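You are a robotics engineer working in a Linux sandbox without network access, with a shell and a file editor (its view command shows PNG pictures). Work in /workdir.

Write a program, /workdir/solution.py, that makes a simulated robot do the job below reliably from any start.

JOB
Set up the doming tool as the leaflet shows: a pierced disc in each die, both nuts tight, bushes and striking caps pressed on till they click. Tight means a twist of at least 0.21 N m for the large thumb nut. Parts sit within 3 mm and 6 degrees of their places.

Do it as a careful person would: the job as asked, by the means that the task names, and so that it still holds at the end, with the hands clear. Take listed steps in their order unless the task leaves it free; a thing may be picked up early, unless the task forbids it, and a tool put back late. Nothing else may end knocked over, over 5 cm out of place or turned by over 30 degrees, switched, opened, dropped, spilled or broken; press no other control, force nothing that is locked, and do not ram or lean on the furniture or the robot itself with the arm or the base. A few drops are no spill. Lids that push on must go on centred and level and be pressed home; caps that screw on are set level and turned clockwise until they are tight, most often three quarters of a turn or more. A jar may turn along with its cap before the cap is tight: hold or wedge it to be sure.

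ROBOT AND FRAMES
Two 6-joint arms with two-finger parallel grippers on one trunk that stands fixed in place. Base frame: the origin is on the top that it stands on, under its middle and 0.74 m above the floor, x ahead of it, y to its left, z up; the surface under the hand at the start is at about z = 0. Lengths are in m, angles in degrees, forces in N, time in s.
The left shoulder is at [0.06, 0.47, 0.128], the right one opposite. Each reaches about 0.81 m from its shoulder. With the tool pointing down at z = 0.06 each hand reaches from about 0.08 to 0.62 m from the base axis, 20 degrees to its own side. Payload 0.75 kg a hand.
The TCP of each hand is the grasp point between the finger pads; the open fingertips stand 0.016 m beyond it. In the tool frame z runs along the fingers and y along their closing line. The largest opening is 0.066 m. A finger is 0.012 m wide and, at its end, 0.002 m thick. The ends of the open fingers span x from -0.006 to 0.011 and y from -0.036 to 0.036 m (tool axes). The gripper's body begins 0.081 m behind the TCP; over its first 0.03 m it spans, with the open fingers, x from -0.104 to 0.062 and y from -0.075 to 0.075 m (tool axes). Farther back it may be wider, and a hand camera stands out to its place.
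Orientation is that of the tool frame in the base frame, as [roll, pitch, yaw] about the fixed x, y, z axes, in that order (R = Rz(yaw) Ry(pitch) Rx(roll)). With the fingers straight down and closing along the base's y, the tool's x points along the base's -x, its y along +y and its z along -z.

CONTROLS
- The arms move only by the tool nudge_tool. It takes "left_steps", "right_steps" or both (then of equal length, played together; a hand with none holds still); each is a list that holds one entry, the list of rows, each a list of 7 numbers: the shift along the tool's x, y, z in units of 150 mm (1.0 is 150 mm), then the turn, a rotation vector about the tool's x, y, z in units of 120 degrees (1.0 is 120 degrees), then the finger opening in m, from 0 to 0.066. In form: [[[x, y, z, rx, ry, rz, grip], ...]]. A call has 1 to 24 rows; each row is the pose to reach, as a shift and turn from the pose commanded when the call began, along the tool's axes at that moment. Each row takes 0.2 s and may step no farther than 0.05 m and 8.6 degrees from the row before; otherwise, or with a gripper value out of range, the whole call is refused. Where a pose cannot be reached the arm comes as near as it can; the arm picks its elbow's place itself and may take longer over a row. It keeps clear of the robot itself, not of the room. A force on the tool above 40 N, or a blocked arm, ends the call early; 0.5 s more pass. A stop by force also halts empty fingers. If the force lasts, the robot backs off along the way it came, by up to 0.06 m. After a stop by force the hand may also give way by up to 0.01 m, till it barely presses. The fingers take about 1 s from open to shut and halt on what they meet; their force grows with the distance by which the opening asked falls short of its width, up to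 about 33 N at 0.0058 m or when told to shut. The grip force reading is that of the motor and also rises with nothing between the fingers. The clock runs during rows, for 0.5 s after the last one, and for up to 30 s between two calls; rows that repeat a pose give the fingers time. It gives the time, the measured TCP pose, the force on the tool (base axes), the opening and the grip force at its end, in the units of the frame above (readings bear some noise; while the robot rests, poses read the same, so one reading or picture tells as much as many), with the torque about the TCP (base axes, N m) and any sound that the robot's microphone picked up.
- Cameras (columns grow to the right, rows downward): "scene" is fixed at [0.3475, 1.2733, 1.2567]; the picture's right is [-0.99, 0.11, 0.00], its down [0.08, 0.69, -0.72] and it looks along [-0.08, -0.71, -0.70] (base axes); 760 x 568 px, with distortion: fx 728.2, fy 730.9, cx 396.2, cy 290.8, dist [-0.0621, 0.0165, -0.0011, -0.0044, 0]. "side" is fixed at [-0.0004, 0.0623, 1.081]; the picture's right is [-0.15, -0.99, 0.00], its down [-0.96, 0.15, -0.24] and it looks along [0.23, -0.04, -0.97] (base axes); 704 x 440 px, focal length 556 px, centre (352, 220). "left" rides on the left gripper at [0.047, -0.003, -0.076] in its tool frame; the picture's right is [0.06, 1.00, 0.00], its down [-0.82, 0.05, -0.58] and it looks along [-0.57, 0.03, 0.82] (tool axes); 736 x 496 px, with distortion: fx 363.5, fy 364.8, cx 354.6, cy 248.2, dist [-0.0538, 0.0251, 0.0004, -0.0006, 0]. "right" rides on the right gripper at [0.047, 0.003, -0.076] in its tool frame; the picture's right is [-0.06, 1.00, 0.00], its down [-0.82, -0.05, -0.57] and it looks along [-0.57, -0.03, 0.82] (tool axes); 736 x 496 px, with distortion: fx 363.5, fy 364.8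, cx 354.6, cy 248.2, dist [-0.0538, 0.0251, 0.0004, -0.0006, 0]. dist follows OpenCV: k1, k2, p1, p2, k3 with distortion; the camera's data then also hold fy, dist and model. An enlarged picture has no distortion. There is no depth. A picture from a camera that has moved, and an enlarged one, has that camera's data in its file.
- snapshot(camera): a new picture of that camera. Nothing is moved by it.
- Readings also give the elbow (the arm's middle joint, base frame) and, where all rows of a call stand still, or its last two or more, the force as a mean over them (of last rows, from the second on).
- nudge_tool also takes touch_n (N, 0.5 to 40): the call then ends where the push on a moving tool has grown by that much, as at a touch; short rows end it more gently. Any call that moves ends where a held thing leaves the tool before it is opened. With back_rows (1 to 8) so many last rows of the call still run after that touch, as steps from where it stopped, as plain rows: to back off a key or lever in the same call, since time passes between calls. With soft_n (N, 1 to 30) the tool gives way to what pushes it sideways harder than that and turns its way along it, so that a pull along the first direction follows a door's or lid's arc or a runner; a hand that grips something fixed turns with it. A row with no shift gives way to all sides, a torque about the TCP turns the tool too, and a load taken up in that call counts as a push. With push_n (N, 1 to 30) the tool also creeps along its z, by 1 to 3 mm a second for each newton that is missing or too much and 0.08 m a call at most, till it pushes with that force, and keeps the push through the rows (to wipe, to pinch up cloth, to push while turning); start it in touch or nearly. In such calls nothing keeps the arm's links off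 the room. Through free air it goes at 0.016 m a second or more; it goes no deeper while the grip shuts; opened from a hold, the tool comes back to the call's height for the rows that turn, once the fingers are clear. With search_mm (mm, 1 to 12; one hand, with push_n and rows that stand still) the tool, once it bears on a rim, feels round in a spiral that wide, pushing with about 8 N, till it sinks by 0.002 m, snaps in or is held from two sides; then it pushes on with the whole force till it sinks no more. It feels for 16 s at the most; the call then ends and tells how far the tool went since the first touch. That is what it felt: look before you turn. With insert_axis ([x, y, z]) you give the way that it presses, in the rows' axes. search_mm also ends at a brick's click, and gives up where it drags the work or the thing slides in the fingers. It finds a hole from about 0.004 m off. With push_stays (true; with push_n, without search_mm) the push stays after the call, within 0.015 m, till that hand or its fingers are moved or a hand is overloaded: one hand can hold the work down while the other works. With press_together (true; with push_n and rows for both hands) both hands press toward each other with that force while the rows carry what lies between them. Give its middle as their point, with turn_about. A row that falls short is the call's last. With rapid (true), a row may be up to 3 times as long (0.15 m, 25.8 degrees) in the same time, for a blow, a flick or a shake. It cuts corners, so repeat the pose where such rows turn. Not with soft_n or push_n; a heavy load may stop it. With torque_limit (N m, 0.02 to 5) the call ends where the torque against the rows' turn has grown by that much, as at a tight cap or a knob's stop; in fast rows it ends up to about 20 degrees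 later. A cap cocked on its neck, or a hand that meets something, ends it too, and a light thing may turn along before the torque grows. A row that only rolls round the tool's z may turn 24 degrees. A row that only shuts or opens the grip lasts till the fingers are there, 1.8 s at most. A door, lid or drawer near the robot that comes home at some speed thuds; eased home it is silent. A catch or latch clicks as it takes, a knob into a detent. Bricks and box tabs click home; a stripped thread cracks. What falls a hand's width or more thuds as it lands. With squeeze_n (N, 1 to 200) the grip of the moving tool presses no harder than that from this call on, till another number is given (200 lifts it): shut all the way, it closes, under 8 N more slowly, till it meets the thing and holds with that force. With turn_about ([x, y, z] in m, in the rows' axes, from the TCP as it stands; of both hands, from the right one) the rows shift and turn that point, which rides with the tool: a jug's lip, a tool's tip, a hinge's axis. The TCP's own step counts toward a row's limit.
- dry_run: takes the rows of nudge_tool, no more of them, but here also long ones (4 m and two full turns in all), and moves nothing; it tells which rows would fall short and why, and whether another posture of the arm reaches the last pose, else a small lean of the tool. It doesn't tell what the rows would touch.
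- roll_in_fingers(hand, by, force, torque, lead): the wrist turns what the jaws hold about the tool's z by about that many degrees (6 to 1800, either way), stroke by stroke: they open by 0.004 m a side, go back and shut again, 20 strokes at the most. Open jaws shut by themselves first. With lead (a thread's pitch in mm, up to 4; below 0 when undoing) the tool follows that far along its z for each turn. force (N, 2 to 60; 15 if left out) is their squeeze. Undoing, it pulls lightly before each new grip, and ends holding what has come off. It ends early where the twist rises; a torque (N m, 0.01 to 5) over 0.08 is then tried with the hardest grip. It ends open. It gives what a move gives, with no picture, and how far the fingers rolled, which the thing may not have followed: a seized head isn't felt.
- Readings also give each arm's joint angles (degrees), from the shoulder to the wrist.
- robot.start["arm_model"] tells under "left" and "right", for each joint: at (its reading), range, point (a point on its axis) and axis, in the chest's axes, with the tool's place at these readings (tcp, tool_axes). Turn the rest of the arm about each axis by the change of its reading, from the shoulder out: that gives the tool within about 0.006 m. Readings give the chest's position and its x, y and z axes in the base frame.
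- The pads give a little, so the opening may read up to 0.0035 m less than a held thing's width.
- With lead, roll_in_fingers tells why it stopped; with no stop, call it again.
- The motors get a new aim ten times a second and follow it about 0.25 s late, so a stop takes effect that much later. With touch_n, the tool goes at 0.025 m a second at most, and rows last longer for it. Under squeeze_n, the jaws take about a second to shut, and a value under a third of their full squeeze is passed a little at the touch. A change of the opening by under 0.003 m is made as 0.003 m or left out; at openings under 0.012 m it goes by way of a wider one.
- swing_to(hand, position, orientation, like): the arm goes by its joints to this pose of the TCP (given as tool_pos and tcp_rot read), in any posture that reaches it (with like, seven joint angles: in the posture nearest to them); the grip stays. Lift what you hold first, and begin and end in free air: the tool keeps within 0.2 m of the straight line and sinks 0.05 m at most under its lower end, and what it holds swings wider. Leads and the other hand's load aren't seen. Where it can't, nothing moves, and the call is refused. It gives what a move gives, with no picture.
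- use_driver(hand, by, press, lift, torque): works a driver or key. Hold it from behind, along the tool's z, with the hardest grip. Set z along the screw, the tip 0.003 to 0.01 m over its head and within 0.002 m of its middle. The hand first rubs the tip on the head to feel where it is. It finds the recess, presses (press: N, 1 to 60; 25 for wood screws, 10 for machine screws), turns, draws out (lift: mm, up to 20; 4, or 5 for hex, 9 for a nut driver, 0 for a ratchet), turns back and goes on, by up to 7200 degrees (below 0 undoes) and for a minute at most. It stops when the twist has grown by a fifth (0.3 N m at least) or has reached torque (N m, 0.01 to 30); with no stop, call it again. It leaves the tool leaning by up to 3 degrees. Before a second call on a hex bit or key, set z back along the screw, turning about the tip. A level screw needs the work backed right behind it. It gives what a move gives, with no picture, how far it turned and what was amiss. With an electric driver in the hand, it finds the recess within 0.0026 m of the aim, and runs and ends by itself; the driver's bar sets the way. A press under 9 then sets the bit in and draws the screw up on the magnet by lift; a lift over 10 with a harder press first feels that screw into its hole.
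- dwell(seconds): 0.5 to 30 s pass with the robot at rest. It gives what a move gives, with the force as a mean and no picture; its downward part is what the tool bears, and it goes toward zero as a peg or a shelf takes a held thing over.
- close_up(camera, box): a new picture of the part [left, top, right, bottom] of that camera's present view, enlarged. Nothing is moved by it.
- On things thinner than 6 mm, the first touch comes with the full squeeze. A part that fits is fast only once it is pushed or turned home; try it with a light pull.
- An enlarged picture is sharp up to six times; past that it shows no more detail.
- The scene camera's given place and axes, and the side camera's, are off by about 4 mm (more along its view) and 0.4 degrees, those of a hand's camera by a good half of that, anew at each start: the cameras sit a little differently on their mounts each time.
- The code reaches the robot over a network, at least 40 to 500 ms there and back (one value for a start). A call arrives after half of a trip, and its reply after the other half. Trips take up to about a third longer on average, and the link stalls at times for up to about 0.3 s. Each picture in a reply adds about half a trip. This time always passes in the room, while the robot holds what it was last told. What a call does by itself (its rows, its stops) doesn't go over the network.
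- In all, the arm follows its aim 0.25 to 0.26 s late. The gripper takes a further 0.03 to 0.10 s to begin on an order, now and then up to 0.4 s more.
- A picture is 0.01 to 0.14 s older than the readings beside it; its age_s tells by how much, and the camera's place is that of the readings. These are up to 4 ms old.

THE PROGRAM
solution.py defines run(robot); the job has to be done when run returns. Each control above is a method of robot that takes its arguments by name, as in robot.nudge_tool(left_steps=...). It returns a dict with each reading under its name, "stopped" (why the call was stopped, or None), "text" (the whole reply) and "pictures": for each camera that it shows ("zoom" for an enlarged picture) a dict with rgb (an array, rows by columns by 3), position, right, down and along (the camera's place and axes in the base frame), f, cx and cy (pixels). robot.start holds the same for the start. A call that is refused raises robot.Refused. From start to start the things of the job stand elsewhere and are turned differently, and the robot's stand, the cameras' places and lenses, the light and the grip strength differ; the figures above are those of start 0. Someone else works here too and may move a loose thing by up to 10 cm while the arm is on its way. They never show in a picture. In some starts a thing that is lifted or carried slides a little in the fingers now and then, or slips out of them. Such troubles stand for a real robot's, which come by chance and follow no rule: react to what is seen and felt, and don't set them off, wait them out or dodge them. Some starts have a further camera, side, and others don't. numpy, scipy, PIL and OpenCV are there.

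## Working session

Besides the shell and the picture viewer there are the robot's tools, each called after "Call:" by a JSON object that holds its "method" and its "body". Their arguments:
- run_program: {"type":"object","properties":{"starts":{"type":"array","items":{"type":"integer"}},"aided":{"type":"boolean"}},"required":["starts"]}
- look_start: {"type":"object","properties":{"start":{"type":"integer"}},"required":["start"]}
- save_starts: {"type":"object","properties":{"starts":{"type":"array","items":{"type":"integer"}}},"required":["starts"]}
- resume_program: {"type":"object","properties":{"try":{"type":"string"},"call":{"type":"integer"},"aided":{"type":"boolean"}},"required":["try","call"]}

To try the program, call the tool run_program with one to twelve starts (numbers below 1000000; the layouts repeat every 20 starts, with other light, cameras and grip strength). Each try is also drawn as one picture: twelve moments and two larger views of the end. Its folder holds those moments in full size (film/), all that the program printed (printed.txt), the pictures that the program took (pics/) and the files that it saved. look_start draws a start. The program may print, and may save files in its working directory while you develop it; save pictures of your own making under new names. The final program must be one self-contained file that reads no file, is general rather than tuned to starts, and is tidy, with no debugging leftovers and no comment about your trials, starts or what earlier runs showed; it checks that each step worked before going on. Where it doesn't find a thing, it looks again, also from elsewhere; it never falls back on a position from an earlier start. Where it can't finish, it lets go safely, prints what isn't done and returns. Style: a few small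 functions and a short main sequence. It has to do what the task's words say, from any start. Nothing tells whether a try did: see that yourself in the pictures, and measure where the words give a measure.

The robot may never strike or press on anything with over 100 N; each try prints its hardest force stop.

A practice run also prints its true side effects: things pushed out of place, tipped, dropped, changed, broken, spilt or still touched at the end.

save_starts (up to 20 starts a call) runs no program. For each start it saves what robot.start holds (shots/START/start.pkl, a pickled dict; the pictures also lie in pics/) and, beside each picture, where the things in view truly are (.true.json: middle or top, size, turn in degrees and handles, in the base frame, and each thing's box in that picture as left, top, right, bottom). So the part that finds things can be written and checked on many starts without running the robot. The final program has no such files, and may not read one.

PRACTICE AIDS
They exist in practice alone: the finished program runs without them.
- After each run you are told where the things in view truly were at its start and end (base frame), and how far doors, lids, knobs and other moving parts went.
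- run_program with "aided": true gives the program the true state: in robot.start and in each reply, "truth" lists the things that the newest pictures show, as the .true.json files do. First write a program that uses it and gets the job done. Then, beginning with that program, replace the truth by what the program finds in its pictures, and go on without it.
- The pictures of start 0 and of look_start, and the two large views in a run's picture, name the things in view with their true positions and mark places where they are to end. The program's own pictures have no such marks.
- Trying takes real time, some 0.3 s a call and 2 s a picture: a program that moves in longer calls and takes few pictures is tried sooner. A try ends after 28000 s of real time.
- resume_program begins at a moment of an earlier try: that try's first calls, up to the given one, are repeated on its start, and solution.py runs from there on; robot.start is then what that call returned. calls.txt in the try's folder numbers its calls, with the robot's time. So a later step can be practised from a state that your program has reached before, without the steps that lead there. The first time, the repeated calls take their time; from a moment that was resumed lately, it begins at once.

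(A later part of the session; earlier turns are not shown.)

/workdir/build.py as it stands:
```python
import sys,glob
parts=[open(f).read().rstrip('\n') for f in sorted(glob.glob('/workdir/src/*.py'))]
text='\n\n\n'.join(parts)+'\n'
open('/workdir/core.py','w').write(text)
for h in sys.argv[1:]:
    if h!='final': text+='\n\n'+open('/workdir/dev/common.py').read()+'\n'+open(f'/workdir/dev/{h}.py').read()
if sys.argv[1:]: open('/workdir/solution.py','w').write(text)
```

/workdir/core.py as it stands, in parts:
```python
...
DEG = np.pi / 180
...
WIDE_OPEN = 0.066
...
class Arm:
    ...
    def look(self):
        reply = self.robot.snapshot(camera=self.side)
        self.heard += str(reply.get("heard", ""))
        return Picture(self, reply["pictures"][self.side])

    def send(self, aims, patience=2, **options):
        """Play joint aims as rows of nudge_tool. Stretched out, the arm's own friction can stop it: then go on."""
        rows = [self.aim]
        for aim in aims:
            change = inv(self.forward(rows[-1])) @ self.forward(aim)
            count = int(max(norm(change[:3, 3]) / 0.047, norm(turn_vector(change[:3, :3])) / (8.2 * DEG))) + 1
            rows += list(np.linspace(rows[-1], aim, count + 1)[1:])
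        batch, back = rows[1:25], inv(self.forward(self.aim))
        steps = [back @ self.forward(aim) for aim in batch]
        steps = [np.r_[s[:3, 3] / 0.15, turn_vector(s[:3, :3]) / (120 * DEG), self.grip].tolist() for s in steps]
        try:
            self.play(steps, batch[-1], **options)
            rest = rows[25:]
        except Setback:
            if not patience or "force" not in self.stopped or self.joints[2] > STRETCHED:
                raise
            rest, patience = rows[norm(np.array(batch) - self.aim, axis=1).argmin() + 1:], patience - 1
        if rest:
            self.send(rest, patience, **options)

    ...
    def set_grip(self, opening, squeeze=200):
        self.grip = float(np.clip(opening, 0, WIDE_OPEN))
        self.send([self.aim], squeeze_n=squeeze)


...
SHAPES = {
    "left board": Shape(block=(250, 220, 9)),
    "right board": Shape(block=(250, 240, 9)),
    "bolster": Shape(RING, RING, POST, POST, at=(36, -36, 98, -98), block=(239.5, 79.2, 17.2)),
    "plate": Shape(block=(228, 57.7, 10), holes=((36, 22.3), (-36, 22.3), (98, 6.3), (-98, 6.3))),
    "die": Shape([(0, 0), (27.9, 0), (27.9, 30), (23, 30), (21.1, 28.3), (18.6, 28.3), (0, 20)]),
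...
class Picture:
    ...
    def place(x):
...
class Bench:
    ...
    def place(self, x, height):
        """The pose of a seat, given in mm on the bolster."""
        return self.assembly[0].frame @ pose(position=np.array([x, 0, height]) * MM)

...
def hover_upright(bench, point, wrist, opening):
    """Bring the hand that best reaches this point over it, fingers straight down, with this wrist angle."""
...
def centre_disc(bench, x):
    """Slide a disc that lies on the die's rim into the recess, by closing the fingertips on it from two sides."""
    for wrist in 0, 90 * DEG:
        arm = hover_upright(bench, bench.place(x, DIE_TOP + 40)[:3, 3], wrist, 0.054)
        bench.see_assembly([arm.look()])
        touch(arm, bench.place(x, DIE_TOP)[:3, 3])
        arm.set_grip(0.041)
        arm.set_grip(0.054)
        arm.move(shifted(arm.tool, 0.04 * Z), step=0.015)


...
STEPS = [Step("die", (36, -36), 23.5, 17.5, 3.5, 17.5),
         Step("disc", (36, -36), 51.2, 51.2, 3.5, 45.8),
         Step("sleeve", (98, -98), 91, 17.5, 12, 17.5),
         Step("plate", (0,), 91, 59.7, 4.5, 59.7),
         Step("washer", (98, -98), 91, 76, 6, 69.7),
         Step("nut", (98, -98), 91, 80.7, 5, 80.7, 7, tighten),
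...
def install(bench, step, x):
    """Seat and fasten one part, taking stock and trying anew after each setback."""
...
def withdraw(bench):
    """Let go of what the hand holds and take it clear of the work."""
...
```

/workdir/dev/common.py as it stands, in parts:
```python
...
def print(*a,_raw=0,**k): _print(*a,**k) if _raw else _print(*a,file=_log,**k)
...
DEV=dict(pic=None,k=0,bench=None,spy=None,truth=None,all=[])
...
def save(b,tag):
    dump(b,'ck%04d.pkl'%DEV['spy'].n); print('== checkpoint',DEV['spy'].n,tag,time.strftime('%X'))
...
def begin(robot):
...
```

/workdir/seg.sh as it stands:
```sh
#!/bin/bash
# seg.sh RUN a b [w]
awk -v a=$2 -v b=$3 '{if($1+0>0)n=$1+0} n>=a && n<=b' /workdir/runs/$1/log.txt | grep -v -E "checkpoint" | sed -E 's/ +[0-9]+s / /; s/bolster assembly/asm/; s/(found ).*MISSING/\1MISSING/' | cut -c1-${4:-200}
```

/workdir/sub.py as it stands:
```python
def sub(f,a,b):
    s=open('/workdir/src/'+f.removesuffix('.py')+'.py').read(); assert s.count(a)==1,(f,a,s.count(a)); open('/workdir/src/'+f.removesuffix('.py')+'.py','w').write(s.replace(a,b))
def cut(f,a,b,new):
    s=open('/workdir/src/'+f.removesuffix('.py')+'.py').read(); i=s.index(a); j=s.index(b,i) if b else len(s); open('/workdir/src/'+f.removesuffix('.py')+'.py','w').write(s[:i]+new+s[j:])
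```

```bash
cd /workdir && ./seg.sh 044_start47 660 800; echo ------; ./seg.sh 044_start51 590 720; cat m2.py
```

```text
  660 r  press  [0.9 0.7 0.8]9 44.1
  661 r  press  [1.1 0.7 0.7]14 44.1
  662 r  press  [1.2 0.7 0.6]19 44.1
   HEARD 663 snap
  663 r  press  [0.8 0.2 -0.3]19 43.7
  664 r  leg punch [438.8 -320.0 47.7] lean 1 tool 1 pitch 0 cost 0.0 
  667 r punch check [-1.5 -1.6 -1.2][-0.2 1.2 0.0] 1.37
  671 r punch grip open 35.5 [2.0 3.1 55.0]
  675 r punch hand [-0.2 -0.7 -0.3][0.2 0.7 0.0] 0.79 0.80 
  675 r asm [0.0 -0.2 -0.2][-0.0 -0.0 0.1] 0.75
  677 r punch hand [-0.0 -0.1 0.4][-0.3 0.4 0.0] 1.01 1.00 
  677 r asm [-0.0 0.0 -0.1][0.0 -0.0 -0.0] 0.76
  687 r  lowered  [0.5 -0.1 38.9]-3 [-0.9 -0.5 35.0]-2 [0.7 -0.5 31.6]-2 [0.1 -0.8 27.6]-2 [0.1 -0.3 16.1]0 [0.2 -0.5 4.8]-1 [0.2 0.1 0.8]-0 [0.2 0.1 0.6]-1 35.5
  691 r asm [0.0 0.2 -0.3][-0.0 -0.0 -0.1] 0.73
  691 r punch seat [-0.8 -0.9 1.5][-0.5 0.2 0.0] 1.40
  691 l  leg punch [429.9 -130.9 18.0] lean 89 tool 49 pitch 40 cost 4.8 
  696 l punch check [-3.1 -3.0 1.3][-1.2 -0.7 -1.9] 1.44
  700 l punch grip open 35.5 [-3.5 52.4 5.7]
   STOP 702 nudge_tool stopped in row 4 (left hand): the force on the tool passed its limit a [0.42, -0.1136, 0.0722] [1.8, -2.9, 0.0] [49.9, 52.0, 0.0, 50.0, 43.8, 46.8, -56.1]
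   STOP 704 nudge_tool stopped in row 5 (left hand): the force on the tool passed its limit a [0.4165, -0.1121, 0.0785] [-14.2, 16.7, -4.9] [50.2, 52.0, 0.0, 47.7, 40.0, 50.0, -49.9]
   STOP 706 nudge_tool stopped in row 5 (left hand): the force on the tool passed its limit a [0.4164, -0.1169, 0.0946] [-14.9, 16.7, -4.6] [50.5, 51.7, 0.0, 45.4, 39.1, 51.1, -49.4]
punch: stopped in row 5 (left hand): the force on the tool passed its limit at 40 N (the readings are from after the stop); the commanded pose is now the measured one
   STOP 708 nudge_tool stopped in row 6 (left hand): the force on the tool passed its limit a [0.405, -0.1083, 0.1166] [-12.8, 17.4, -5.8] [51.0, 50.0, 0.0, 42.6, 34.3, 58.2, -41.9]
   STOP 710 nudge_tool stopped in row 4 (left hand): the force on the tool passed its limit a [0.3909, -0.1129, 0.1219] [-11.0, 15.5, -6.6] [52.3, 48.5, 0.0, 44.3, 34.0, 57.8, -42.0]
   STOP 712 nudge_tool stopped in row 4 (left hand): the force on the tool passed its limit a [0.3805, -0.1075, 0.1211] [-13.0, 15.4, -6.5] [52.9, 47.3, 0.0, 46.0, 32.9, 59.3, -40.6]
punch: stopped in row 4 (left hand): the force on the tool passed its limit at 40 N (the readings are from after the stop); the commanded pose is now the measured one
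  716 l punch hand [-4.0 -0.4 0.5][0.3 -2.0 -0.4] 1.04 1.36 SLID
  718 l punch hand [0.2 -0.1 0.4][0.0 0.8 -0.0] 1.38 1.40 
  723 l  lowered  [0.3 -0.2 0.5]-2 [-1.3 -1.2 -1.1]-2 35.1
  727 l punch check [-6.8 3.9 0.1][-0.0 -0.2 0.3] 0.25
punch: it isn't where it should be
  743 l asm [-0.1 1.2 1.4][-0.0 -0.0 -0.5] 0.72
  752 r asm [0.1 -0.7 -0.8][-0.0 -0.0 0.2] 0.56
  752 r punch seat [1.1 0.0 0.4][-0.0 -1.0 0.0] 0.84
  752 r  found cap[268,-205,17]1.35 cap[245,-317,17]1.29 
  752 r  leg cap [268.3 -205.3 16.7] lean 2 tool 2 pitch 0 cost 0.0 
  755 r cap check [0.1 -1.8 0.6][0.3 -2.0 -0.0] 1.21
  759 r cap grip open 37.1 [1.9 2.3 18.2]
  763 r cap hand [1.1 -0.2 -0.1][-0.0 0.1 -0.0] 0.65 0.87 
  763 r asm [0.3 -0.7 -0.4][-0.0 -0.0 0.1] 0.79
  765 r cap hand [-0.9 -0.9 0.9][0.7 -13.3 0.1] 0.69 1.02 SLID
  765 r asm [-0.3 -0.2 -0.2][-0.0 -0.0 -0.0] 0.76
  768 r cap hand [0.6 -0.3 -0.0][0.0 -0.2 0.0] 1.14 1.14 
  768 r asm [0.8 1.0 0.3][-0.0 0.0 0.3] 0.64
  775 r  lowered  [-0.3 -0.4 5.8]-3 [0.6 2.4 3.7]7 [0.6 2.5 3.2]9 36.7
  779 r asm [-0.1 -0.0 -0.0][-0.0 -0.0 0.0] 0.71
  779 r cap seat [0.4 -0.3 0.8][0.1 -0.1 0.0] 1.15
  782 r cap check [-0.1 -1.4 -0.3][-0.0 -0.9 0.1] 1.24
  789 r  press  [0.1 1.3 4.6]15 12.1
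  790 r  press  [0.1 1.3 4.5]18 12.1
   HEARD 791 snap
  791 r  press  [1.0 -0.0 3.8]18 12.1
  792 r  leg cap [244.9 -316.9 17.3] lean 4 tool 4 pitch 0 cost 0.0 
  795 r cap check [-2.9 -3.9 -0.0][0.1 -0.7 -0.0] 0.12
cap: it isn't where it should be
------
  592 r asm [-0.1 -0.1 -0.2][0.0 0.0 0.0] 0.73
  592 r bush seat [-0.3 -0.3 0.8][-0.1 0.6 0.0] 1.32
  595 r bush check [-0.2 -0.4 0.8][-0.3 0.2 -0.0] 1.33
  599 r  press  [-0.4 0.8 0.2]9 44.5
  600 r  press  [-0.5 0.8 0.1]13 44.5
  601 r  press  [-0.6 0.8 -0.1]13 44.5
  602 r  press  [-0.6 0.8 -0.2]20 44.5
   HEARD 603 snap
  603 r  press  [-0.8 0.3 -0.7]20 44.1
  604 r  leg punch [430.0 -369.3 45.1] lean 0 tool 0 pitch 0 cost 0.0 
  607 r punch check [0.1 -0.3 0.2][-0.4 0.4 -0.0] 1.46
  611 r punch grip open 35.3 [1.4 2.6 54.7]
   STOP 612 nudge_tool stopped in row 5 (right hand): the held thing left the tool; the comma [0.4375, -0.3666, 0.0974] [-0.4, -1.0, 0.5] [16.3, 9.9, 0.0, 102.9, -2.1, 65.9, -43.8]
punch: stopped in row 5 (right hand): the held thing left the tool; the commanded pose is now the measured one
  636 r asm [-0.5 -0.4 -0.2][-0.0 0.0 -0.1] 0.71
  636 r punch seat [0.5 0.8 -0.2][1.6 0.5 -0.0] 0.86
  636 r  found cap[257,-369,17]1.43 cap[235,-306,17]1.42 pun[440,-188,17]T90:1.54 
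  636 r  leg punch [440.1 -187.8 16.6] lean 90 tool 42 pitch 50 cost 5.5 
  639 r punch check [-0.5 0.0 0.6][-0.3 -0.0 -0.8] 1.19
  643 r punch grip open 35.3 [-0.3 55.4 2.3]
  648 r punch hand [-0.4 -0.6 0.8][0.2 -0.2 -0.3] 1.09 1.12 
  648 r asm [-0.0 0.6 0.1][0.0 0.0 0.2] 0.55
  650 r punch hand [-0.2 -0.3 0.4][0.0 -0.3 -0.0] 1.07 1.23 
  650 r asm [0.2 -0.1 0.1][0.0 0.0 0.1] 0.71
  657 r  lowered  [-0.0 -0.7 39.1]1 [0.1 0.6 36.1]0 [0.0 0.6 32.0]-0 [0.4 1.9 28.7]1 [-0.1 2.1 13.9]1 [0.2 2.1 1.0]4 [0.4 2.2 0.9]2 35.3
  661 r asm [-0.1 0.3 0.3][0.0 0.0 0.2] 0.64
  661 r punch seat [0.6 1.0 0.6][0.8 0.1 0.0] 1.34
  661 r  leg cap [256.7 -368.7 17.1] lean 1 tool 1 pitch 0 cost 0.0 
  664 r cap check [0.4 -0.6 -0.5][0.4 -2.0 0.2] 1.22
  668 r cap grip open 36.1 [2.8 1.7 18.6]
  672 r cap hand [-0.7 -0.7 0.0][0.0 0.5 -0.0] 1.17 1.06 
  672 r asm [0.4 -0.9 -0.3][-0.0 -0.0 -0.2] 0.72
  674 r cap hand [0.5 0.4 0.1][-0.0 0.4 -0.0] 1.17 1.18 
  674 r asm [-0.2 -0.2 0.1][0.0 -0.0 0.0] 0.78
  678 r  lowered  [-0.5 -0.1 6.6]2 [-0.3 0.3 2.4]4 [-0.1 0.6 -1.2]4 36.1
  682 r asm [0.2 0.3 0.1][0.0 -0.0 -0.2] 0.73
  682 r cap seat [-3.0 -3.1 -1.9][-0.2 -0.6 -0.0] 0.52
  688 r asm [-0.4 -0.1 -0.1][0.0 0.0 -0.1] 0.59
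  688 r cap seat [-2.8 -0.8 -1.9][0.2 -0.8 -0.0] 0.39
  688 r cap seat [6.8 -6.9 -0.0][21.2 -0.2 1.0] 0.77
cap: it doesn't sit in its seat
  706 l asm [0.4 0.0 0.8][-0.0 -0.0 0.2] 0.61
  715 r asm [-0.3 -0.2 -0.5][-0.0 0.0 -0.2] 0.61
  715 r cap seat [-3.1 -2.0 -1.7][0.5 0.6 0.0] 0.40
  715 r cap seat [4.9 -6.7 -0.4][22.7 11.0 0.6] 0.73
  715 r  found MISSING ['cap']
  715 r  leg cap [235.4 -305.7 17.1] lean 2 tool 2 pitch 0 cost 0.0 
  718 r cap check [0.9 -0.5 -1.4][-1.0 -2.2 0.5] 1.17
import sys,glob,cv2,numpy as np
# m2.py run:call ... : montage of overlays across runs
F=[]
for a in sys.argv[1:]:
    if ':' in a:
        run,ns=a.split(':'); run=glob.glob(f'/workdir/runs/{run}')[0]
        for n in ns.split(','): F+=glob.glob(f'{run}/o{int(n):04d}_*.jpg')[:1]
w=int(([a[2:] for a in sys.argv if a.startswith('-w')] or [500])[0]); cols=int(([a[2:] for a in sys.argv if a.startswith('-c')] or [3])[0]); z='-f' not in sys.argv
O=[]
for f in F:
    o=cv2.imread(f)
    if z: o=o[:640,256:1216]
    o=cv2.resize(o,(w,w*2//3),interpolation=cv2.INTER_AREA); cv2.putText(o,f.split('/')[-2][-7:]+' '+f.split('/')[-1][1:-4],(5,16),0,0.5,(0,255,255),1,cv2.LINE_AA); O.append(o)
while len(O)%cols: O.append(np.zeros_like(O[0]))
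cv2.imwrite('/workdir/v/a.png',np.vstack([np.hstack(O[i:i+cols]) for i in range(0,len(O),cols)])); print(len(F))
```

```bash
cd /workdir && ./seg.sh 044_start52 85 280
```

```text
   86 l disc grip open 40.6 [3.2 -2.5 12.5]
   90 l disc hand [-0.8 0.2 -0.7][0.1 -0.3 0.0] 1.07 1.08 
   90 l asm [0.1 1.0 0.1][0.0 -0.0 0.2] 0.63
   92 l disc hand [0.7 0.5 1.0][0.0 1.1 0.0] 1.33 1.01 
   92 l asm [-0.2 0.2 -0.3][0.0 -0.0 0.0] 0.60
   96 l  lowered  [0.2 -0.3 1.9]-1 [0.8 -2.0 -0.6]4 40.3
  100 l asm [-0.3 0.7 -0.1][-0.0 -0.0 -0.3] 0.55
  100 l disc seat [2.0 -1.9 -0.0][-0.4 -1.9 0.0] 0.80
  106 l asm [0.8 -1.3 0.5][-0.0 0.0 0.2] 0.57
  106 l disc seat [1.7 -1.5 0.9][-1.5 -0.3 0.0] 1.03
  106 l disc seat [1.5 -1.6 1.5][-4.0 -1.4 0.2] 1.33
  109 l asm [-0.4 -0.4 -0.0][0.0 0.0 0.0] 0.65
  119 l asm [-0.2 0.1 0.2][0.0 -0.0 0.2] 0.55
  134 l asm [0.2 0.2 -0.0][0.0 0.0 -0.0] 0.61
  134 l disc seat [-2.7 -1.9 -0.3][-0.6 3.1 0.1] 1.04
  134 l disc seat [-3.2 -1.8 1.5][-9.7 4.1 -0.2] 0.71
disc: it doesn't sit in its seat
  150 l asm [-0.2 0.5 -0.0][0.0 0.0 -0.0] 0.76
  156 l asm [-0.0 -0.8 0.2][0.0 0.0 -0.1] 0.56
  156 l disc seat [-2.5 -1.8 -0.3][-1.0 3.0 0.1] 1.04
  156 l disc seat [-2.6 -1.7 0.9][-6.9 4.2 -0.1] 0.75
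  156 l  found MISSING ['disc']
  156 l  leg disc [299.9 254.6 23.6] lean 1 tool 1 pitch 0 cost 0.2 
  159 l disc check [0.6 -0.8 0.6][-1.2 0.5 0.1] 1.58
  163 l disc grip open 40.6 [2.8 -2.4 13.9]
  167 l disc hand [-1.1 0.4 -0.2][0.0 -0.1 0.0] 0.89 0.88 
  167 l asm [0.2 0.9 0.2][-0.0 0.0 -0.1] 0.65
  169 l disc hand [-0.1 -0.1 -0.1][-0.0 0.5 -0.0] 1.00 0.97 
  169 l asm [0.0 -0.1 -0.1][-0.0 0.0 -0.1] 0.63
  171 l  lowered  [-0.5 0.3 2.1]2 [0.6 -0.8 -1.4]6 40.3
  175 l asm [-0.2 -0.1 0.3][-0.0 0.0 0.0] 0.63
  175 l disc seat [1.5 1.3 0.0][0.1 0.6 0.0] 0.87
  181 l asm [0.3 -0.1 0.0][0.0 0.0 0.2] 0.59
  181 l disc seat [2.0 0.9 -0.4][-1.3 -0.8 0.0] 0.85
  181 l disc seat [1.9 0.9 -0.3][-1.1 -0.5 0.0] 0.87
  184 l asm [0.0 -0.3 -0.9][0.0 0.0 -0.1] 0.69
  196 l asm [-0.9 -0.1 0.3][-0.0 -0.0 0.2] 0.69
  212 l asm [0.9 0.2 0.5][0.0 0.0 -0.0] 0.60
  212 l disc seat [1.9 0.5 -0.8][-1.5 -0.2 0.0] 0.80
  212 l disc seat [0.8 0.6 2.0][0.4 2.3 0.0] 0.82
  215 l asm [-0.0 -0.3 -0.6][0.0 0.0 -0.1] 0.71
  225 l asm [-0.6 0.0 -0.1][0.0 -0.0 0.1] 0.69
  239 l asm [0.4 -0.0 0.2][0.0 -0.0 0.0] 0.55
  239 l disc seat [1.9 1.9 0.4][-1.4 -0.4 0.0] 0.68
  239 l disc seat [0.8 1.7 3.3][-7.7 1.3 0.0] 0.65
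disc: it doesn't sit in its seat
  255 l asm [-0.1 0.8 -0.0][-0.0 -0.0 0.0] 0.74
  261 l asm [0.1 -0.1 0.5][-0.0 -0.0 0.0] 0.55
  261 l disc seat [1.8 1.0 -0.5][-1.5 -0.3 0.0] 0.66
  261 l disc seat [2.0 0.9 -0.9][-1.5 -1.1 0.0] 0.63
  261 l  found MISSING ['disc']
  275 l asm [-0.3 0.1 -0.7][-0.0 -0.0 -0.1] 0.75
  275 l  found pla[295,-468,26]0.79 sle[326,111,30]1.42 sle[198,41,22]T54:1.19 bus[308,-385,21]1.40 bus[300,-275,21]1.38 cap[190,-319,18]1.38 cap[235,-387,17]1.38 nut[295,59,10]T17:1.27 nut[181,200,16
disc: no part was found that the fingers can take
```

```bash
cd /workdir && python3 m2.py 044_start52:92,100,106,134,156,175 -c3 -w620; cat tq.py; cat rp.py; ls runs/044_start52 | head -50
```

```text
6
import pickle,glob,sys,numpy as np
run,pat=sys.argv[1:3]; lo,hi=(int(a) for a in sys.argv[3:5]) if len(sys.argv)>3 else (0,9999)
for f in sorted(glob.glob(f'/workdir/runs/{run}/s[0-9]*.pkl')):
    n=int(f[-8:-4])
    if lo<=n<=hi:
        st=pickle.load(open(f,'rb')); T=st['truth']
        if '-raw' in sys.argv: print(T); break
        T=T if isinstance(T,list) else T.get('things',T)
        print(n,[(t.get('name'),{k:v for k,v in t.items() if k not in('name','box','size')}) for t in T if pat in t.get('name','')])
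from core import *
import pickle,glob,json,re,os
from devlib import crop,tiles,dots,draw,KIND
def bench_of(st):
    b=Bench.__new__(Bench); b.arms=[]; b.held=b.grasp=None; b.tried=[]
    for d in st['arms']: a=Arm.__new__(Arm); a.__dict__=dict(d); b.arms.append(a)
    b.arm=b.arms[st['active']]
    for k in('fixed','loose','assembly'): setattr(b,k,[Thing(*t) for t in st[k]])
    if st.get('held'): b.held,b.grasp=Thing(*st['held']),st['grasp']
    return b
def snaps(run):
    calls=[int(l.split()[0]) for l in open(f'/workdir/runs/{run}/calls.txt') if 'snapshot' in l]
    F=[f for f in sorted(glob.glob(f'/workdir/runs/{run}/pics/*.png'),key=lambda f:int(os.path.basename(f).split('_')[0])) if not os.path.basename(f).startswith('000_')]
    return dict(zip(calls[len(calls)-len(F):],F))
def picture(run,n,b,opening=None):
    f=snaps(run)[n]; d=json.load(open(f[:-3]+'json')); d['rgb']=cv2.imread(f)[...,::-1].copy()
    a=b.arms['right' in os.path.basename(f)]
    if opening: a.opening=opening
    p=Picture(a,d); p.rgb=d['rgb']; a.joints=p.joints; b.arm=a; return p
def ck(run,n):
    f=[f for f in sorted(glob.glob(f'/workdir/runs/{run}/ck*.pkl')) if int(f[-8:-4])<=n][-1]
    return bench_of(pickle.load(open(f,'rb')))
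def rectify(p,frame,half=0.026,size=380,z=0.0009):
    g=np.stack(np.meshgrid(np.linspace(-half,half,size),np.linspace(half,-half,size),[z]),-1)[:,:,0]
    uv=p.pixels(apply(inv(p.camera)@frame,g)).astype(np.float32)
    return cv2.remap(p.rgb,uv,None,cv2.INTER_CUBIC)
calls.txt
ck0034.pkl
ck0057.pkl
ck0079.pkl
film
film.png
log.txt
moves.txt
o0004_found.jpg
o0007_found.jpg
o0009_found.jpg
o0011_found.jpg
o0013_found.jpg
o0015_found.jpg
o0017_found.jpg
o0021_found.jpg
o0024_found.jpg
o0026_found.jpg
o0028_found.jpg
o0030_found.jpg
o0032_found.jpg
o0034_found.jpg
o0038_checkdie.jpg
o0046_handdie.jpg
o0048_handdie.jpg
o0057_assembly.jpg
o0060_checkdie.jpg
o0068_handdie.jpg
o0070_handdie.jpg
o0079_assembly.jpg
o0082_checkdisc.jpg
o0090_handdisc.jpg
o0092_handdisc.jpg
o0100_assembly.jpg
o0106_assembly.jpg
o0109_assembly.jpg
o0119_assembly.jpg
o0134_assembly.jpg
o0144_found.jpg
o0146_found.jpg
o0148_found.jpg
o0150_assembly.jpg
o0150_found.jpg
o0153_found.jpg
o0156_assembly.jpg
o0156_found.jpg
o0159_checkdisc.jpg
o0167_handdisc.jpg
o0169_handdisc.jpg
o0175_assembly.jpg
```

View /workdir/v/a.png

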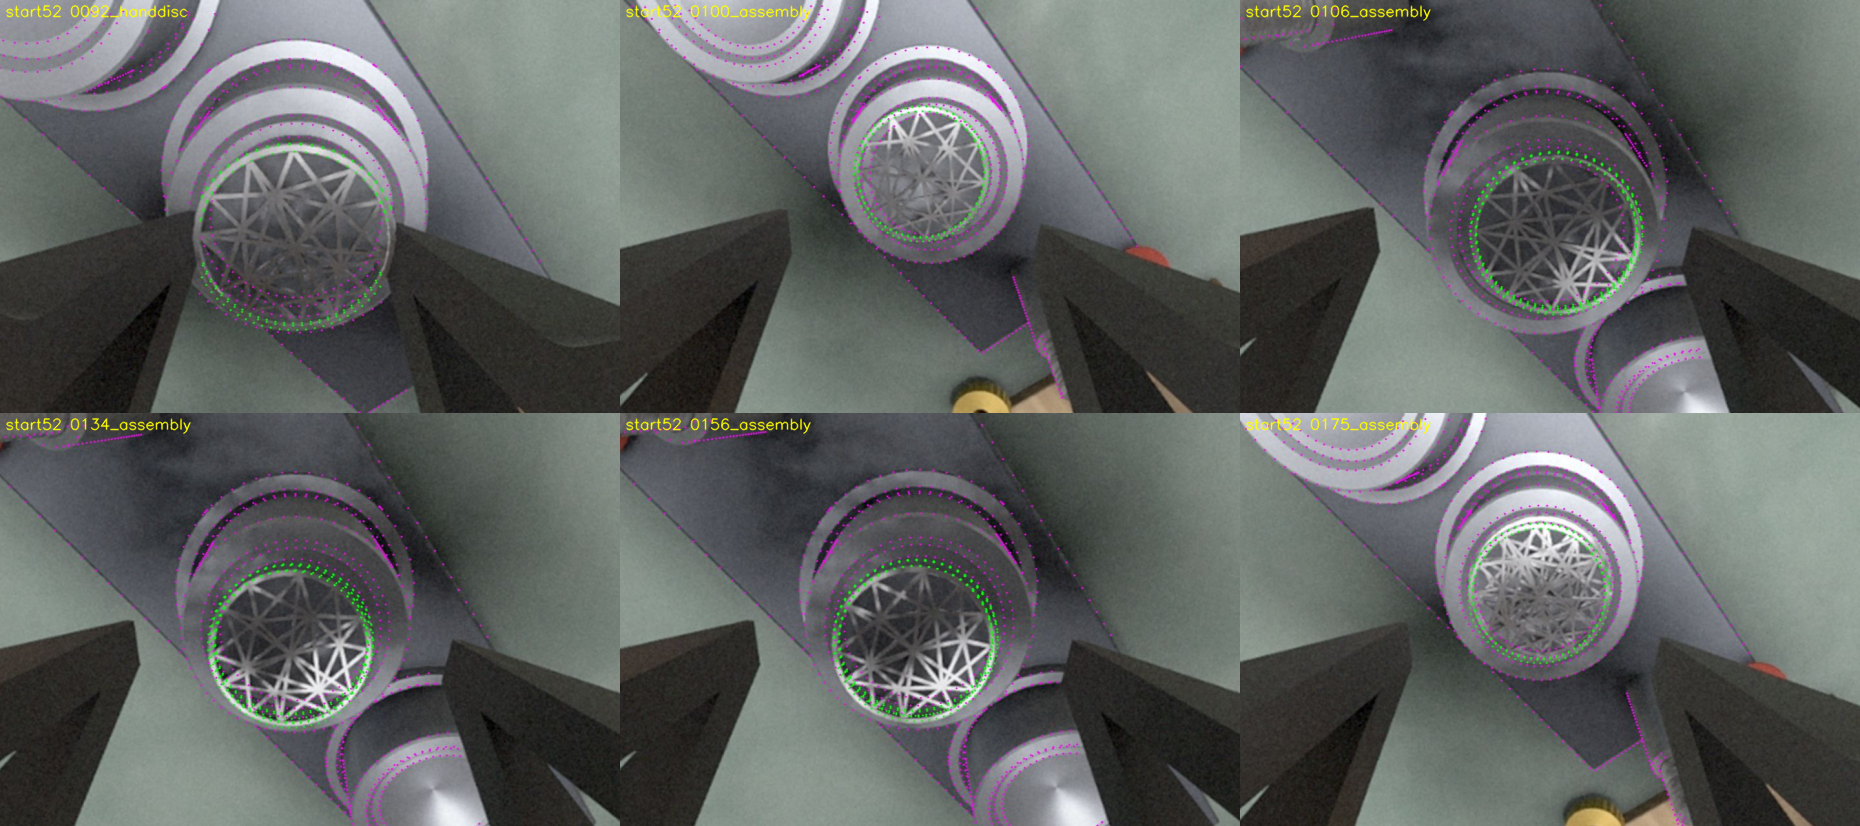

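```bash
cd /workdir && python3 tq.py 044_start52 disc 90 260 | cut -c1-330; python3 tq.py 044_start52 "cup die" 100 100; sed -n '/^10[6-9] \|^1[12][0-9] /p' runs/044_start52/moves.txt
```

```text
90 [('pierced disc', {'centre': [0.3, 0.255, 0.024], 'yaw': -90.0, 'tilt': 0, 'foot_top_z': [0.023, 0.024]}), ('pierced disc', {'centre': [0.233, -0.06, 0.068], 'yaw': 0.0, 'tilt': 0, 'foot_top_z': [0.067, 0.068]})]
92 [('pierced disc', {'centre': [0.3, 0.255, 0.024], 'yaw': -90.0, 'tilt': 0, 'foot_top_z': [0.023, 0.024]}), ('pierced disc', {'centre': [0.233, -0.06, 0.055], 'yaw': 0.0, 'tilt': 1, 'foot_top_z': [0.054, 0.056]})]
100 [('pierced disc', {'centre': [0.3, 0.255, 0.024], 'yaw': -90.0, 'tilt': 0, 'foot_top_z': [0.023, 0.024]}), ('pierced disc', {'centre': [0.234, -0.062, 0.047], 'yaw': 2.0, 'tilt': 4, 'foot_top_z': [0.045, 0.05]})]
103 [('pierced disc', {'centre': [0.3, 0.255, 0.024], 'yaw': -90.0, 'tilt': 0, 'foot_top_z': [0.023, 0.024]}), ('pierced disc', {'centre': [0.234, -0.062, 0.047], 'yaw': 2.0, 'tilt': 4, 'foot_top_z': [0.045, 0.05]})]
106 [('pierced disc', {'centre': [0.3, 0.255, 0.024], 'yaw': -90.0, 'tilt': 0, 'foot_top_z': [0.023, 0.024]}), ('pierced disc', {'centre': [0.234, -0.062, 0.047], 'yaw': 2.0, 'tilt': 4, 'foot_top_z': [0.045, 0.05]})]
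109 [('pierced disc', {'centre': [0.3, 0.255, 0.024], 'yaw': -90.0, 'tilt': 0, 'foot_top_z': [0.023, 0.024]}), ('pierced disc', {'centre': [0.234, -0.062, 0.047], 'yaw': 2.0, 'tilt': 4, 'foot_top_z': [0.045, 0.05]})]
119 [('pierced disc', {'centre': [0.3, 0.255, 0.024], 'yaw': -90.0, 'tilt': 0, 'foot_top_z': [0.023, 0.024]}), ('pierced disc', {'centre': [0.236, -0.06, 0.07], 'yaw': -88.0, 'tilt': 8, 'foot_top_z': [0.066, 0.075]})]
131 [('pierced disc', {'centre': [0.3, 0.255, 0.024], 'yaw': -90.0, 'tilt': 0, 'foot_top_z': [0.023, 0.024]}), ('pierced disc', {'centre': [0.229, -0.062, 0.048], 'yaw': -88.0, 'tilt': 6, 'foot_top_z': [0.044, 0.051]})]
134 [('pierced disc', {'centre': [0.3, 0.255, 0.024], 'yaw': -90.0, 'tilt': 0, 'foot_top_z': [0.023, 0.024]}), ('pierced disc', {'centre': [0.229, -0.062, 0.048], 'yaw': -88.0, 'tilt': 6, 'foot_top_z': [0.044, 0.051]})]
140 [('pierced disc', {'centre': [0.3, 0.255, 0.024], 'yaw': -90.0, 'tilt': 0, 'foot_top_z': [0.023, 0.024]}), ('pierced disc', {'centre': [0.229, -0.062, 0.048], 'yaw': -88.0, 'tilt': 6, 'foot_top_z': [0.044, 0.051]})]
142 [('pierced disc', {'centre': [0.3, 0.255, 0.024], 'yaw': -90.0, 'tilt': 0, 'foot_top_z': [0.023, 0.024]}), ('pierced disc', {'centre': [0.229, -0.062, 0.048], 'yaw': -88.0, 'tilt': 6, 'foot_top_z': [0.044, 0.051]})]
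144 [('pierced disc', {'centre': [0.3, 0.255, 0.024], 'yaw': -90.0, 'tilt': 0, 'foot_top_z': [0.023, 0.024]}), ('pierced disc', {'centre': [0.229, -0.062, 0.048], 'yaw': -88.0, 'tilt': 6, 'foot_top_z': [0.044, 0.051]})]
146 [('pierced disc', {'centre': [0.3, 0.255, 0.024], 'yaw': -90.0, 'tilt': 0, 'foot_top_z': [0.023, 0.024]}), ('pierced disc', {'centre': [0.229, -0.062, 0.048], 'yaw': -88.0, 'tilt': 6, 'foot_top_z': [0.044, 0.051]})]
148 [('pierced disc', {'centre': [0.3, 0.255, 0.024], 'yaw': -90.0, 'tilt': 0, 'foot_top_z': [0.023, 0.024]}), ('pierced disc', {'centre': [0.229, -0.062, 0.048], 'yaw': -88.0, 'tilt': 6, 'foot_top_z': [0.044, 0.051]})]
150 [('pierced disc', {'centre': [0.3, 0.255, 0.024], 'yaw': -90.0, 'tilt': 0, 'foot_top_z': [0.023, 0.024]}), ('pierced disc', {'centre': [0.229, -0.062, 0.048], 'yaw': -88.0, 'tilt': 6, 'foot_top_z': [0.044, 0.051]})]
153 [('pierced disc', {'centre': [0.3, 0.255, 0.024], 'yaw': -90.0, 'tilt': 0, 'foot_top_z': [0.023, 0.024]}), ('pierced disc', {'centre': [0.229, -0.062, 0.048], 'yaw': -88.0, 'tilt': 6, 'foot_top_z': [0.044, 0.051]})]
156 [('pierced disc', {'centre': [0.3, 0.255, 0.024], 'yaw': -90.0, 'tilt': 0, 'foot_top_z': [0.023, 0.024]}), ('pierced disc', {'centre': [0.229, -0.062, 0.048], 'yaw': -88.0, 'tilt': 6, 'foot_top_z': [0.044, 0.051]})]
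159 [('pierced disc', {'centre': [0.3, 0.255, 0.024], 'yaw': -90.0, 'tilt': 0, 'foot_top_z': [0.023, 0.024]}), ('pierced disc', {'centre': [0.229, -0.062, 0.048], 'yaw': -88.0, 'tilt': 6, 'foot_top_z': [0.044, 0.051]})]
167 [('pierced disc', {'centre': [0.233, -0.06, 0.066], 'yaw': 0.0, 'tilt': 0, 'foot_top_z': [0.065, 0.067]}), ('pierced disc', {'centre': [0.229, -0.062, 0.048], 'yaw': -88.0, 'tilt': 6, 'foot_top_z': [0.044, 0.051]})]
169 [('pierced disc', {'centre': [0.233, -0.06, 0.06], 'yaw': 0.0, 'tilt': 0, 'foot_top_z': [0.059, 0.061]}), ('pierced disc', {'centre': [0.229, -0.062, 0.048], 'yaw': -88.0, 'tilt': 6, 'foot_top_z': [0.044, 0.051]})]
175 [('pierced disc', {'centre': [0.234, -0.059, 0.048], 'yaw': 5.0, 'tilt': 0, 'foot_top_z': [0.047, 0.048]}), ('pierced disc', {'centre': [0.232, -0.06, 0.046], 'yaw': -84.0, 'tilt': 0, 'foot_top_z': [0.046, 0.047]})]
178 [('pierced disc', {'centre': [0.234, -0.059, 0.048], 'yaw': 5.0, 'tilt': 0, 'foot_top_z': [0.047, 0.048]}), ('pierced disc', {'centre': [0.232, -0.06, 0.046], 'yaw': -84.0, 'tilt': 0, 'foot_top_z': [0.046, 0.047]})]
181 [('pierced disc', {'centre': [0.234, -0.059, 0.048], 'yaw': 5.0, 'tilt': 0, 'foot_top_z': [0.047, 0.048]}), ('pierced disc', {'centre': [0.232, -0.06, 0.046], 'yaw': -84.0, 'tilt': 0, 'foot_top_z': [0.046, 0.047]})]
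184 [('pierced disc', {'centre': [0.234, -0.059, 0.048], 'yaw': 5.0, 'tilt': 0, 'foot_top_z': [0.047, 0.048]}), ('pierced disc', {'centre': [0.232, -0.06, 0.046], 'yaw': -84.0, 'tilt': 0, 'foot_top_z': [0.046, 0.047]})]
196 [('pierced disc', {'centre': [0.234, -0.059, 0.048], 'yaw': 8.0, 'tilt': 0, 'foot_top_z': [0.047, 0.048]}), ('pierced disc', {'centre': [0.232, -0.06, 0.046], 'yaw': -81.0, 'tilt': 0, 'foot_top_z': [0.046, 0.047]})]
209 [('pierced disc', {'centre': [0.234, -0.06, 0.048], 'yaw': 7.0, 'tilt': 0, 'foot_top_z': [0.047, 0.048]}), ('pierced disc', {'centre': [0.233, -0.06, 0.046], 'yaw': -81.0, 'tilt': 0, 'foot_top_z': [0.046, 0.047]})]
212 [('pierced disc', {'centre': [0.234, -0.06, 0.048], 'yaw': 7.0, 'tilt': 0, 'foot_top_z': [0.047, 0.048]}), ('pierced disc', {'centre': [0.233, -0.06, 0.046], 'yaw': -81.0, 'tilt': 0, 'foot_top_z': [0.046, 0.047]})]
215 [('pierced disc', {'centre': [0.234, -0.06, 0.048], 'yaw': 7.0, 'tilt': 0, 'foot_top_z': [0.047, 0.048]}), ('pierced disc', {'centre': [0.233, -0.06, 0.046], 'yaw': -81.0, 'tilt': 0, 'foot_top_z': [0.046, 0.047]})]
225 [('pierced disc', {'centre': [0.234, -0.059, 0.048], 'yaw': 7.0, 'tilt': 0, 'foot_top_z': [0.047, 0.048]}), ('pierced disc', {'centre': [0.233, -0.06, 0.046], 'yaw': -81.0, 'tilt': 0, 'foot_top_z': [0.046, 0.047]})]
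236 [('pierced disc', {'centre': [0.233, -0.059, 0.048], 'yaw': 7.0, 'tilt': 0, 'foot_top_z': [0.047, 0.048]}), ('pierced disc', {'centre': [0.232, -0.06, 0.046], 'yaw': -82.0, 'tilt': 0, 'foot_top_z': [0.046, 0.047]})]
239 [('pierced disc', {'centre': [0.233, -0.059, 0.048], 'yaw': 7.0, 'tilt': 0, 'foot_top_z': [0.047, 0.048]}), ('pierced disc', {'centre': [0.232, -0.06, 0.046], 'yaw': -82.0, 'tilt': 0, 'foot_top_z': [0.046, 0.047]})]
245 [('pierced disc', {'centre': [0.233, -0.059, 0.048], 'yaw': 7.0, 'tilt': 0, 'foot_top_z': [0.047, 0.048]}), ('pierced disc', {'centre': [0.232, -0.06, 0.046], 'yaw': -82.0, 'tilt': 0, 'foot_top_z': [0.046, 0.047]})]
247 [('pierced disc', {'centre': [0.233, -0.059, 0.048], 'yaw': 7.0, 'tilt': 0, 'foot_top_z': [0.047, 0.048]}), ('pierced disc', {'centre': [0.232, -0.06, 0.046], 'yaw': -82.0, 'tilt': 0, 'foot_top_z': [0.046, 0.047]})]
249 [('pierced disc', {'centre': [0.233, -0.059, 0.048], 'yaw': 7.0, 'tilt': 0, 'foot_top_z': [0.047, 0.048]}), ('pierced disc', {'centre': [0.232, -0.06, 0.046], 'yaw': -82.0, 'tilt': 0, 'foot_top_z': [0.046, 0.047]})]
251 [('pierced disc', {'centre': [0.233, -0.059, 0.048], 'yaw': 7.0, 'tilt': 0, 'foot_top_z': [0.047, 0.048]}), ('pierced disc', {'centre': [0.232, -0.06, 0.046], 'yaw': -82.0, 'tilt': 0, 'foot_top_z': [0.046, 0.047]})]
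253 [('pierced disc', {'centre': [0.233, -0.059, 0.048], 'yaw': 7.0, 'tilt': 0, 'foot_top_z': [0.047, 0.048]}), ('pierced disc', {'centre': [0.232, -0.06, 0.046], 'yaw': -82.0, 'tilt': 0, 'foot_top_z': [0.046, 0.047]})]
255 [('pierced disc', {'centre': [0.233, -0.059, 0.048], 'yaw': 7.0, 'tilt': 0, 'foot_top_z': [0.047, 0.048]}), ('pierced disc', {'centre': [0.232, -0.06, 0.046], 'yaw': -82.0, 'tilt': 0, 'foot_top_z': [0.046, 0.047]})]
258 [('pierced disc', {'centre': [0.233, -0.059, 0.048], 'yaw': 7.0, 'tilt': 0, 'foot_top_z': [0.047, 0.048]}), ('pierced disc', {'centre': [0.232, -0.06, 0.046], 'yaw': -82.0, 'tilt': 0, 'foot_top_z': [0.046, 0.047]})]
100 [('cup die', {'centre': [0.232, -0.06, 0.033], 'yaw': 17.0, 'tilt': 0, 'foot_top_z': [0.018, 0.048]}), ('cup die', {'centre': [0.234, -0.133, 0.033], 'yaw': -60.0, 'tilt': 0, 'foot_top_z': [0.018, 0.048]})]
107 14 [0.2338, -0.0599, 0.1298] [-178.6, 0.2, 109.3] [-3.1, 11.5, -2.0] [71.3, 46.8, 0.0, 35.6, 1.4, 97.4, 0.8] 0.0539
108 4 [0.2329, -0.0579, 0.088] [-178.6, -0.5, 109.4] [6.2, -21.3, 0.6] [71.3, 46.0, 0.0, 45.2, 1.5, 89.4, 0.7] 0.0539
110 3 [0.236, -0.066, 0.0745] [-178.6, -0.2, 109.5] [-3.4, 9.0, -0.6] [71.3, 48.8, 0.0, 42.5, 1.4, 89.0, 0.7] 0.0539
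111 2 [0.2371, -0.0623, 0.0686] [-178.8, -1.1, 109.5] [-3.3, 9.3, 0.2] [71.2, 48.8, 0.0, 43.6, 1.2, 88.7, 0.6] 0.0539
112 2 [0.2357, -0.0641, 0.0667] [-178.3, -0.6, 109.5] [0.6, -2.6, 2.3] [71.2, 48.8, 0.0, 43.9, 1.7, 88.0, 0.6] 0.0539
113 3 [0.2358, -0.0643, 0.0612] [-178.2, -0.6, 109.6] [1.9, -6.9, 3.6] [71.1, 48.8, 0.0, 44.9, 1.8, 86.8, 0.6] 0.0542
114 1 [0.2358, -0.0643, 0.0609] [-178.2, -0.6, 109.6] [-2.4, 4.2, 0.7] [71.1, 48.8, 0.0, 45.0, 1.8, 86.8, 0.6] 0.0542
115 1 [0.2358, -0.0643, 0.0609] [-178.2, -0.6, 109.6] [3.5, -8.4, 2.7] [71.1, 48.8, 0.0, 45.0, 1.8, 86.8, 0.6] 0.0542
116 4 [0.2356, -0.0635, 0.096] [-178.2, -1.5, 109.4] [-5.2, 14.2, -5.7] [71.1, 49.6, 0.0, 36.8, 1.8, 95.0, 0.6] 0.0542
117 18 [0.2337, -0.058, 0.1205] [-179.1, 1.2, 19.3] [3.2, -11.2, -5.9] [71.4, 47.2, 0.0, 36.8, 1.2, 96.9, -89.3] 0.0542
118 4 [0.2328, -0.0581, 0.084] [-179.4, 1.7, 19.1] [6.8, -20.2, -5.3] [71.3, 46.2, 0.0, 45.4, 1.7, 89.0, -89.7] 0.0542
120 2 [0.2263, -0.0606, 0.0761] [-179.6, 1.7, 19.0] [0.2, 2.9, -2.1] [72.0, 46.2, 0.0, 47.0, 1.7, 87.1, -89.1] 0.0542
121 3 [0.2275, -0.0596, 0.0696] [-179.0, 1.3, 19.0] [-4.2, 13.7, -6.1] [72.0, 46.8, 0.0, 47.1, 1.2, 87.0, -89.1] 0.0542
122 2 [0.228, -0.0612, 0.0682] [-179.5, 1.3, 19.0] [0.4, -2.0, -2.5] [72.0, 46.8, 0.0, 47.4, 1.2, 86.2, -89.1] 0.0542
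123 2 [0.2276, -0.0601, 0.0657] [-179.3, 1.3, 19.0] [0.7, -0.6, -4.7] [72.0, 46.8, 0.0, 47.8, 1.2, 86.0, -89.1] 0.0542
124 2 [0.2275, -0.06, 0.063] [-179.3, 1.3, 19.1] [1.7, -4.1, -1.4] [72.0, 46.8, 0.0, 48.4, 1.2, 85.5, -89.1] 0.0542
125 1 [0.2274, -0.0601, 0.0628] [-179.3, 1.3, 19.0] [1.2, -3.9, -1.9] [72.0, 46.8, 0.0, 48.4, 1.2, 85.5, -89.1] 0.0542
126 1 [0.2274, -0.0599, 0.0617] [-179.3, 1.3, 19.0] [0.4, -4.7, -1.1] [72.0, 46.9, 0.0, 48.6, 1.2, 85.3, -89.1] 0.0542
127 4 [0.2279, -0.0593, 0.0987] [-178.8, 1.0, 18.9] [-3.8, 13.4, -9.5] [72.0, 46.8, 0.0, 41.6, 1.0, 92.8, -89.1] 0.0542
128 24 [0.2346, -0.0578, 0.1352] [-178.6, -0.9, 169.0] [5.6, -16.2, 1.1] [71.1, 45.6, 0.0, 36.9, 1.6, 96.8, 60.3] 0.0661
129 2 [0.2347, -0.0579, 0.135] [-178.5, -0.9, 169.3] [7.2, -21.8, 3.1] [71.1, 45.5, 0.0, 37.0, 1.6, 96.7, 60.6] 0.0661
```

```bash
cd /workdir && cp -r src old/src_e && cat > dev/e50.py <<'EOF'
def views(b,step,x,tag):
    over = b.place(x, step.entry + 30)[:3, 3] + SHAPES[step.kind].height * Z
    ns=[hover_upright(b, over, wrist * DEG, WIDE_OPEN).look().n for wrist in (-60, 60)]
    print('VIEWS',tag,step.kind,x,*ns)
def run(robot):
    DEV['limit']=1500
    b=begin(robot); todo=[(step,x) for step in STEPS for x in step.xs]
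    try:
        while DEV['done']<len(todo):
            views(b,*todo[DEV['done']],'empty')
            install(b,*todo[DEV['done']]); views(b,*todo[DEV['done']],'full'); DEV['done']+=1; save(b,todo[DEV['done']-1][0].kind)
        print('DONE')
    except (Setback,robot.Refused) as e: print('GAVE UP',e)
    withdraw(b)
EOF
python3 - <<'EOF'
from sub import *
sub('85_fasten','''wrist, 0.054)''','''wrist, 0.05)''')
sub('85_fasten','''arm.set_grip(0.054)''','''arm.set_grip(0.05)''')
sub('20_arm','''patience=2,''','''patience=6,''')
EOF
python3 build.py e50; ls runs | tail -3; rm -rf runs/0[0-2]*_start*/pics runs/0[0-2]*_start*/o*.jpg; du -sh runs
```

```text
044_start51
044_start52
044_start53
4.9G	runs
```

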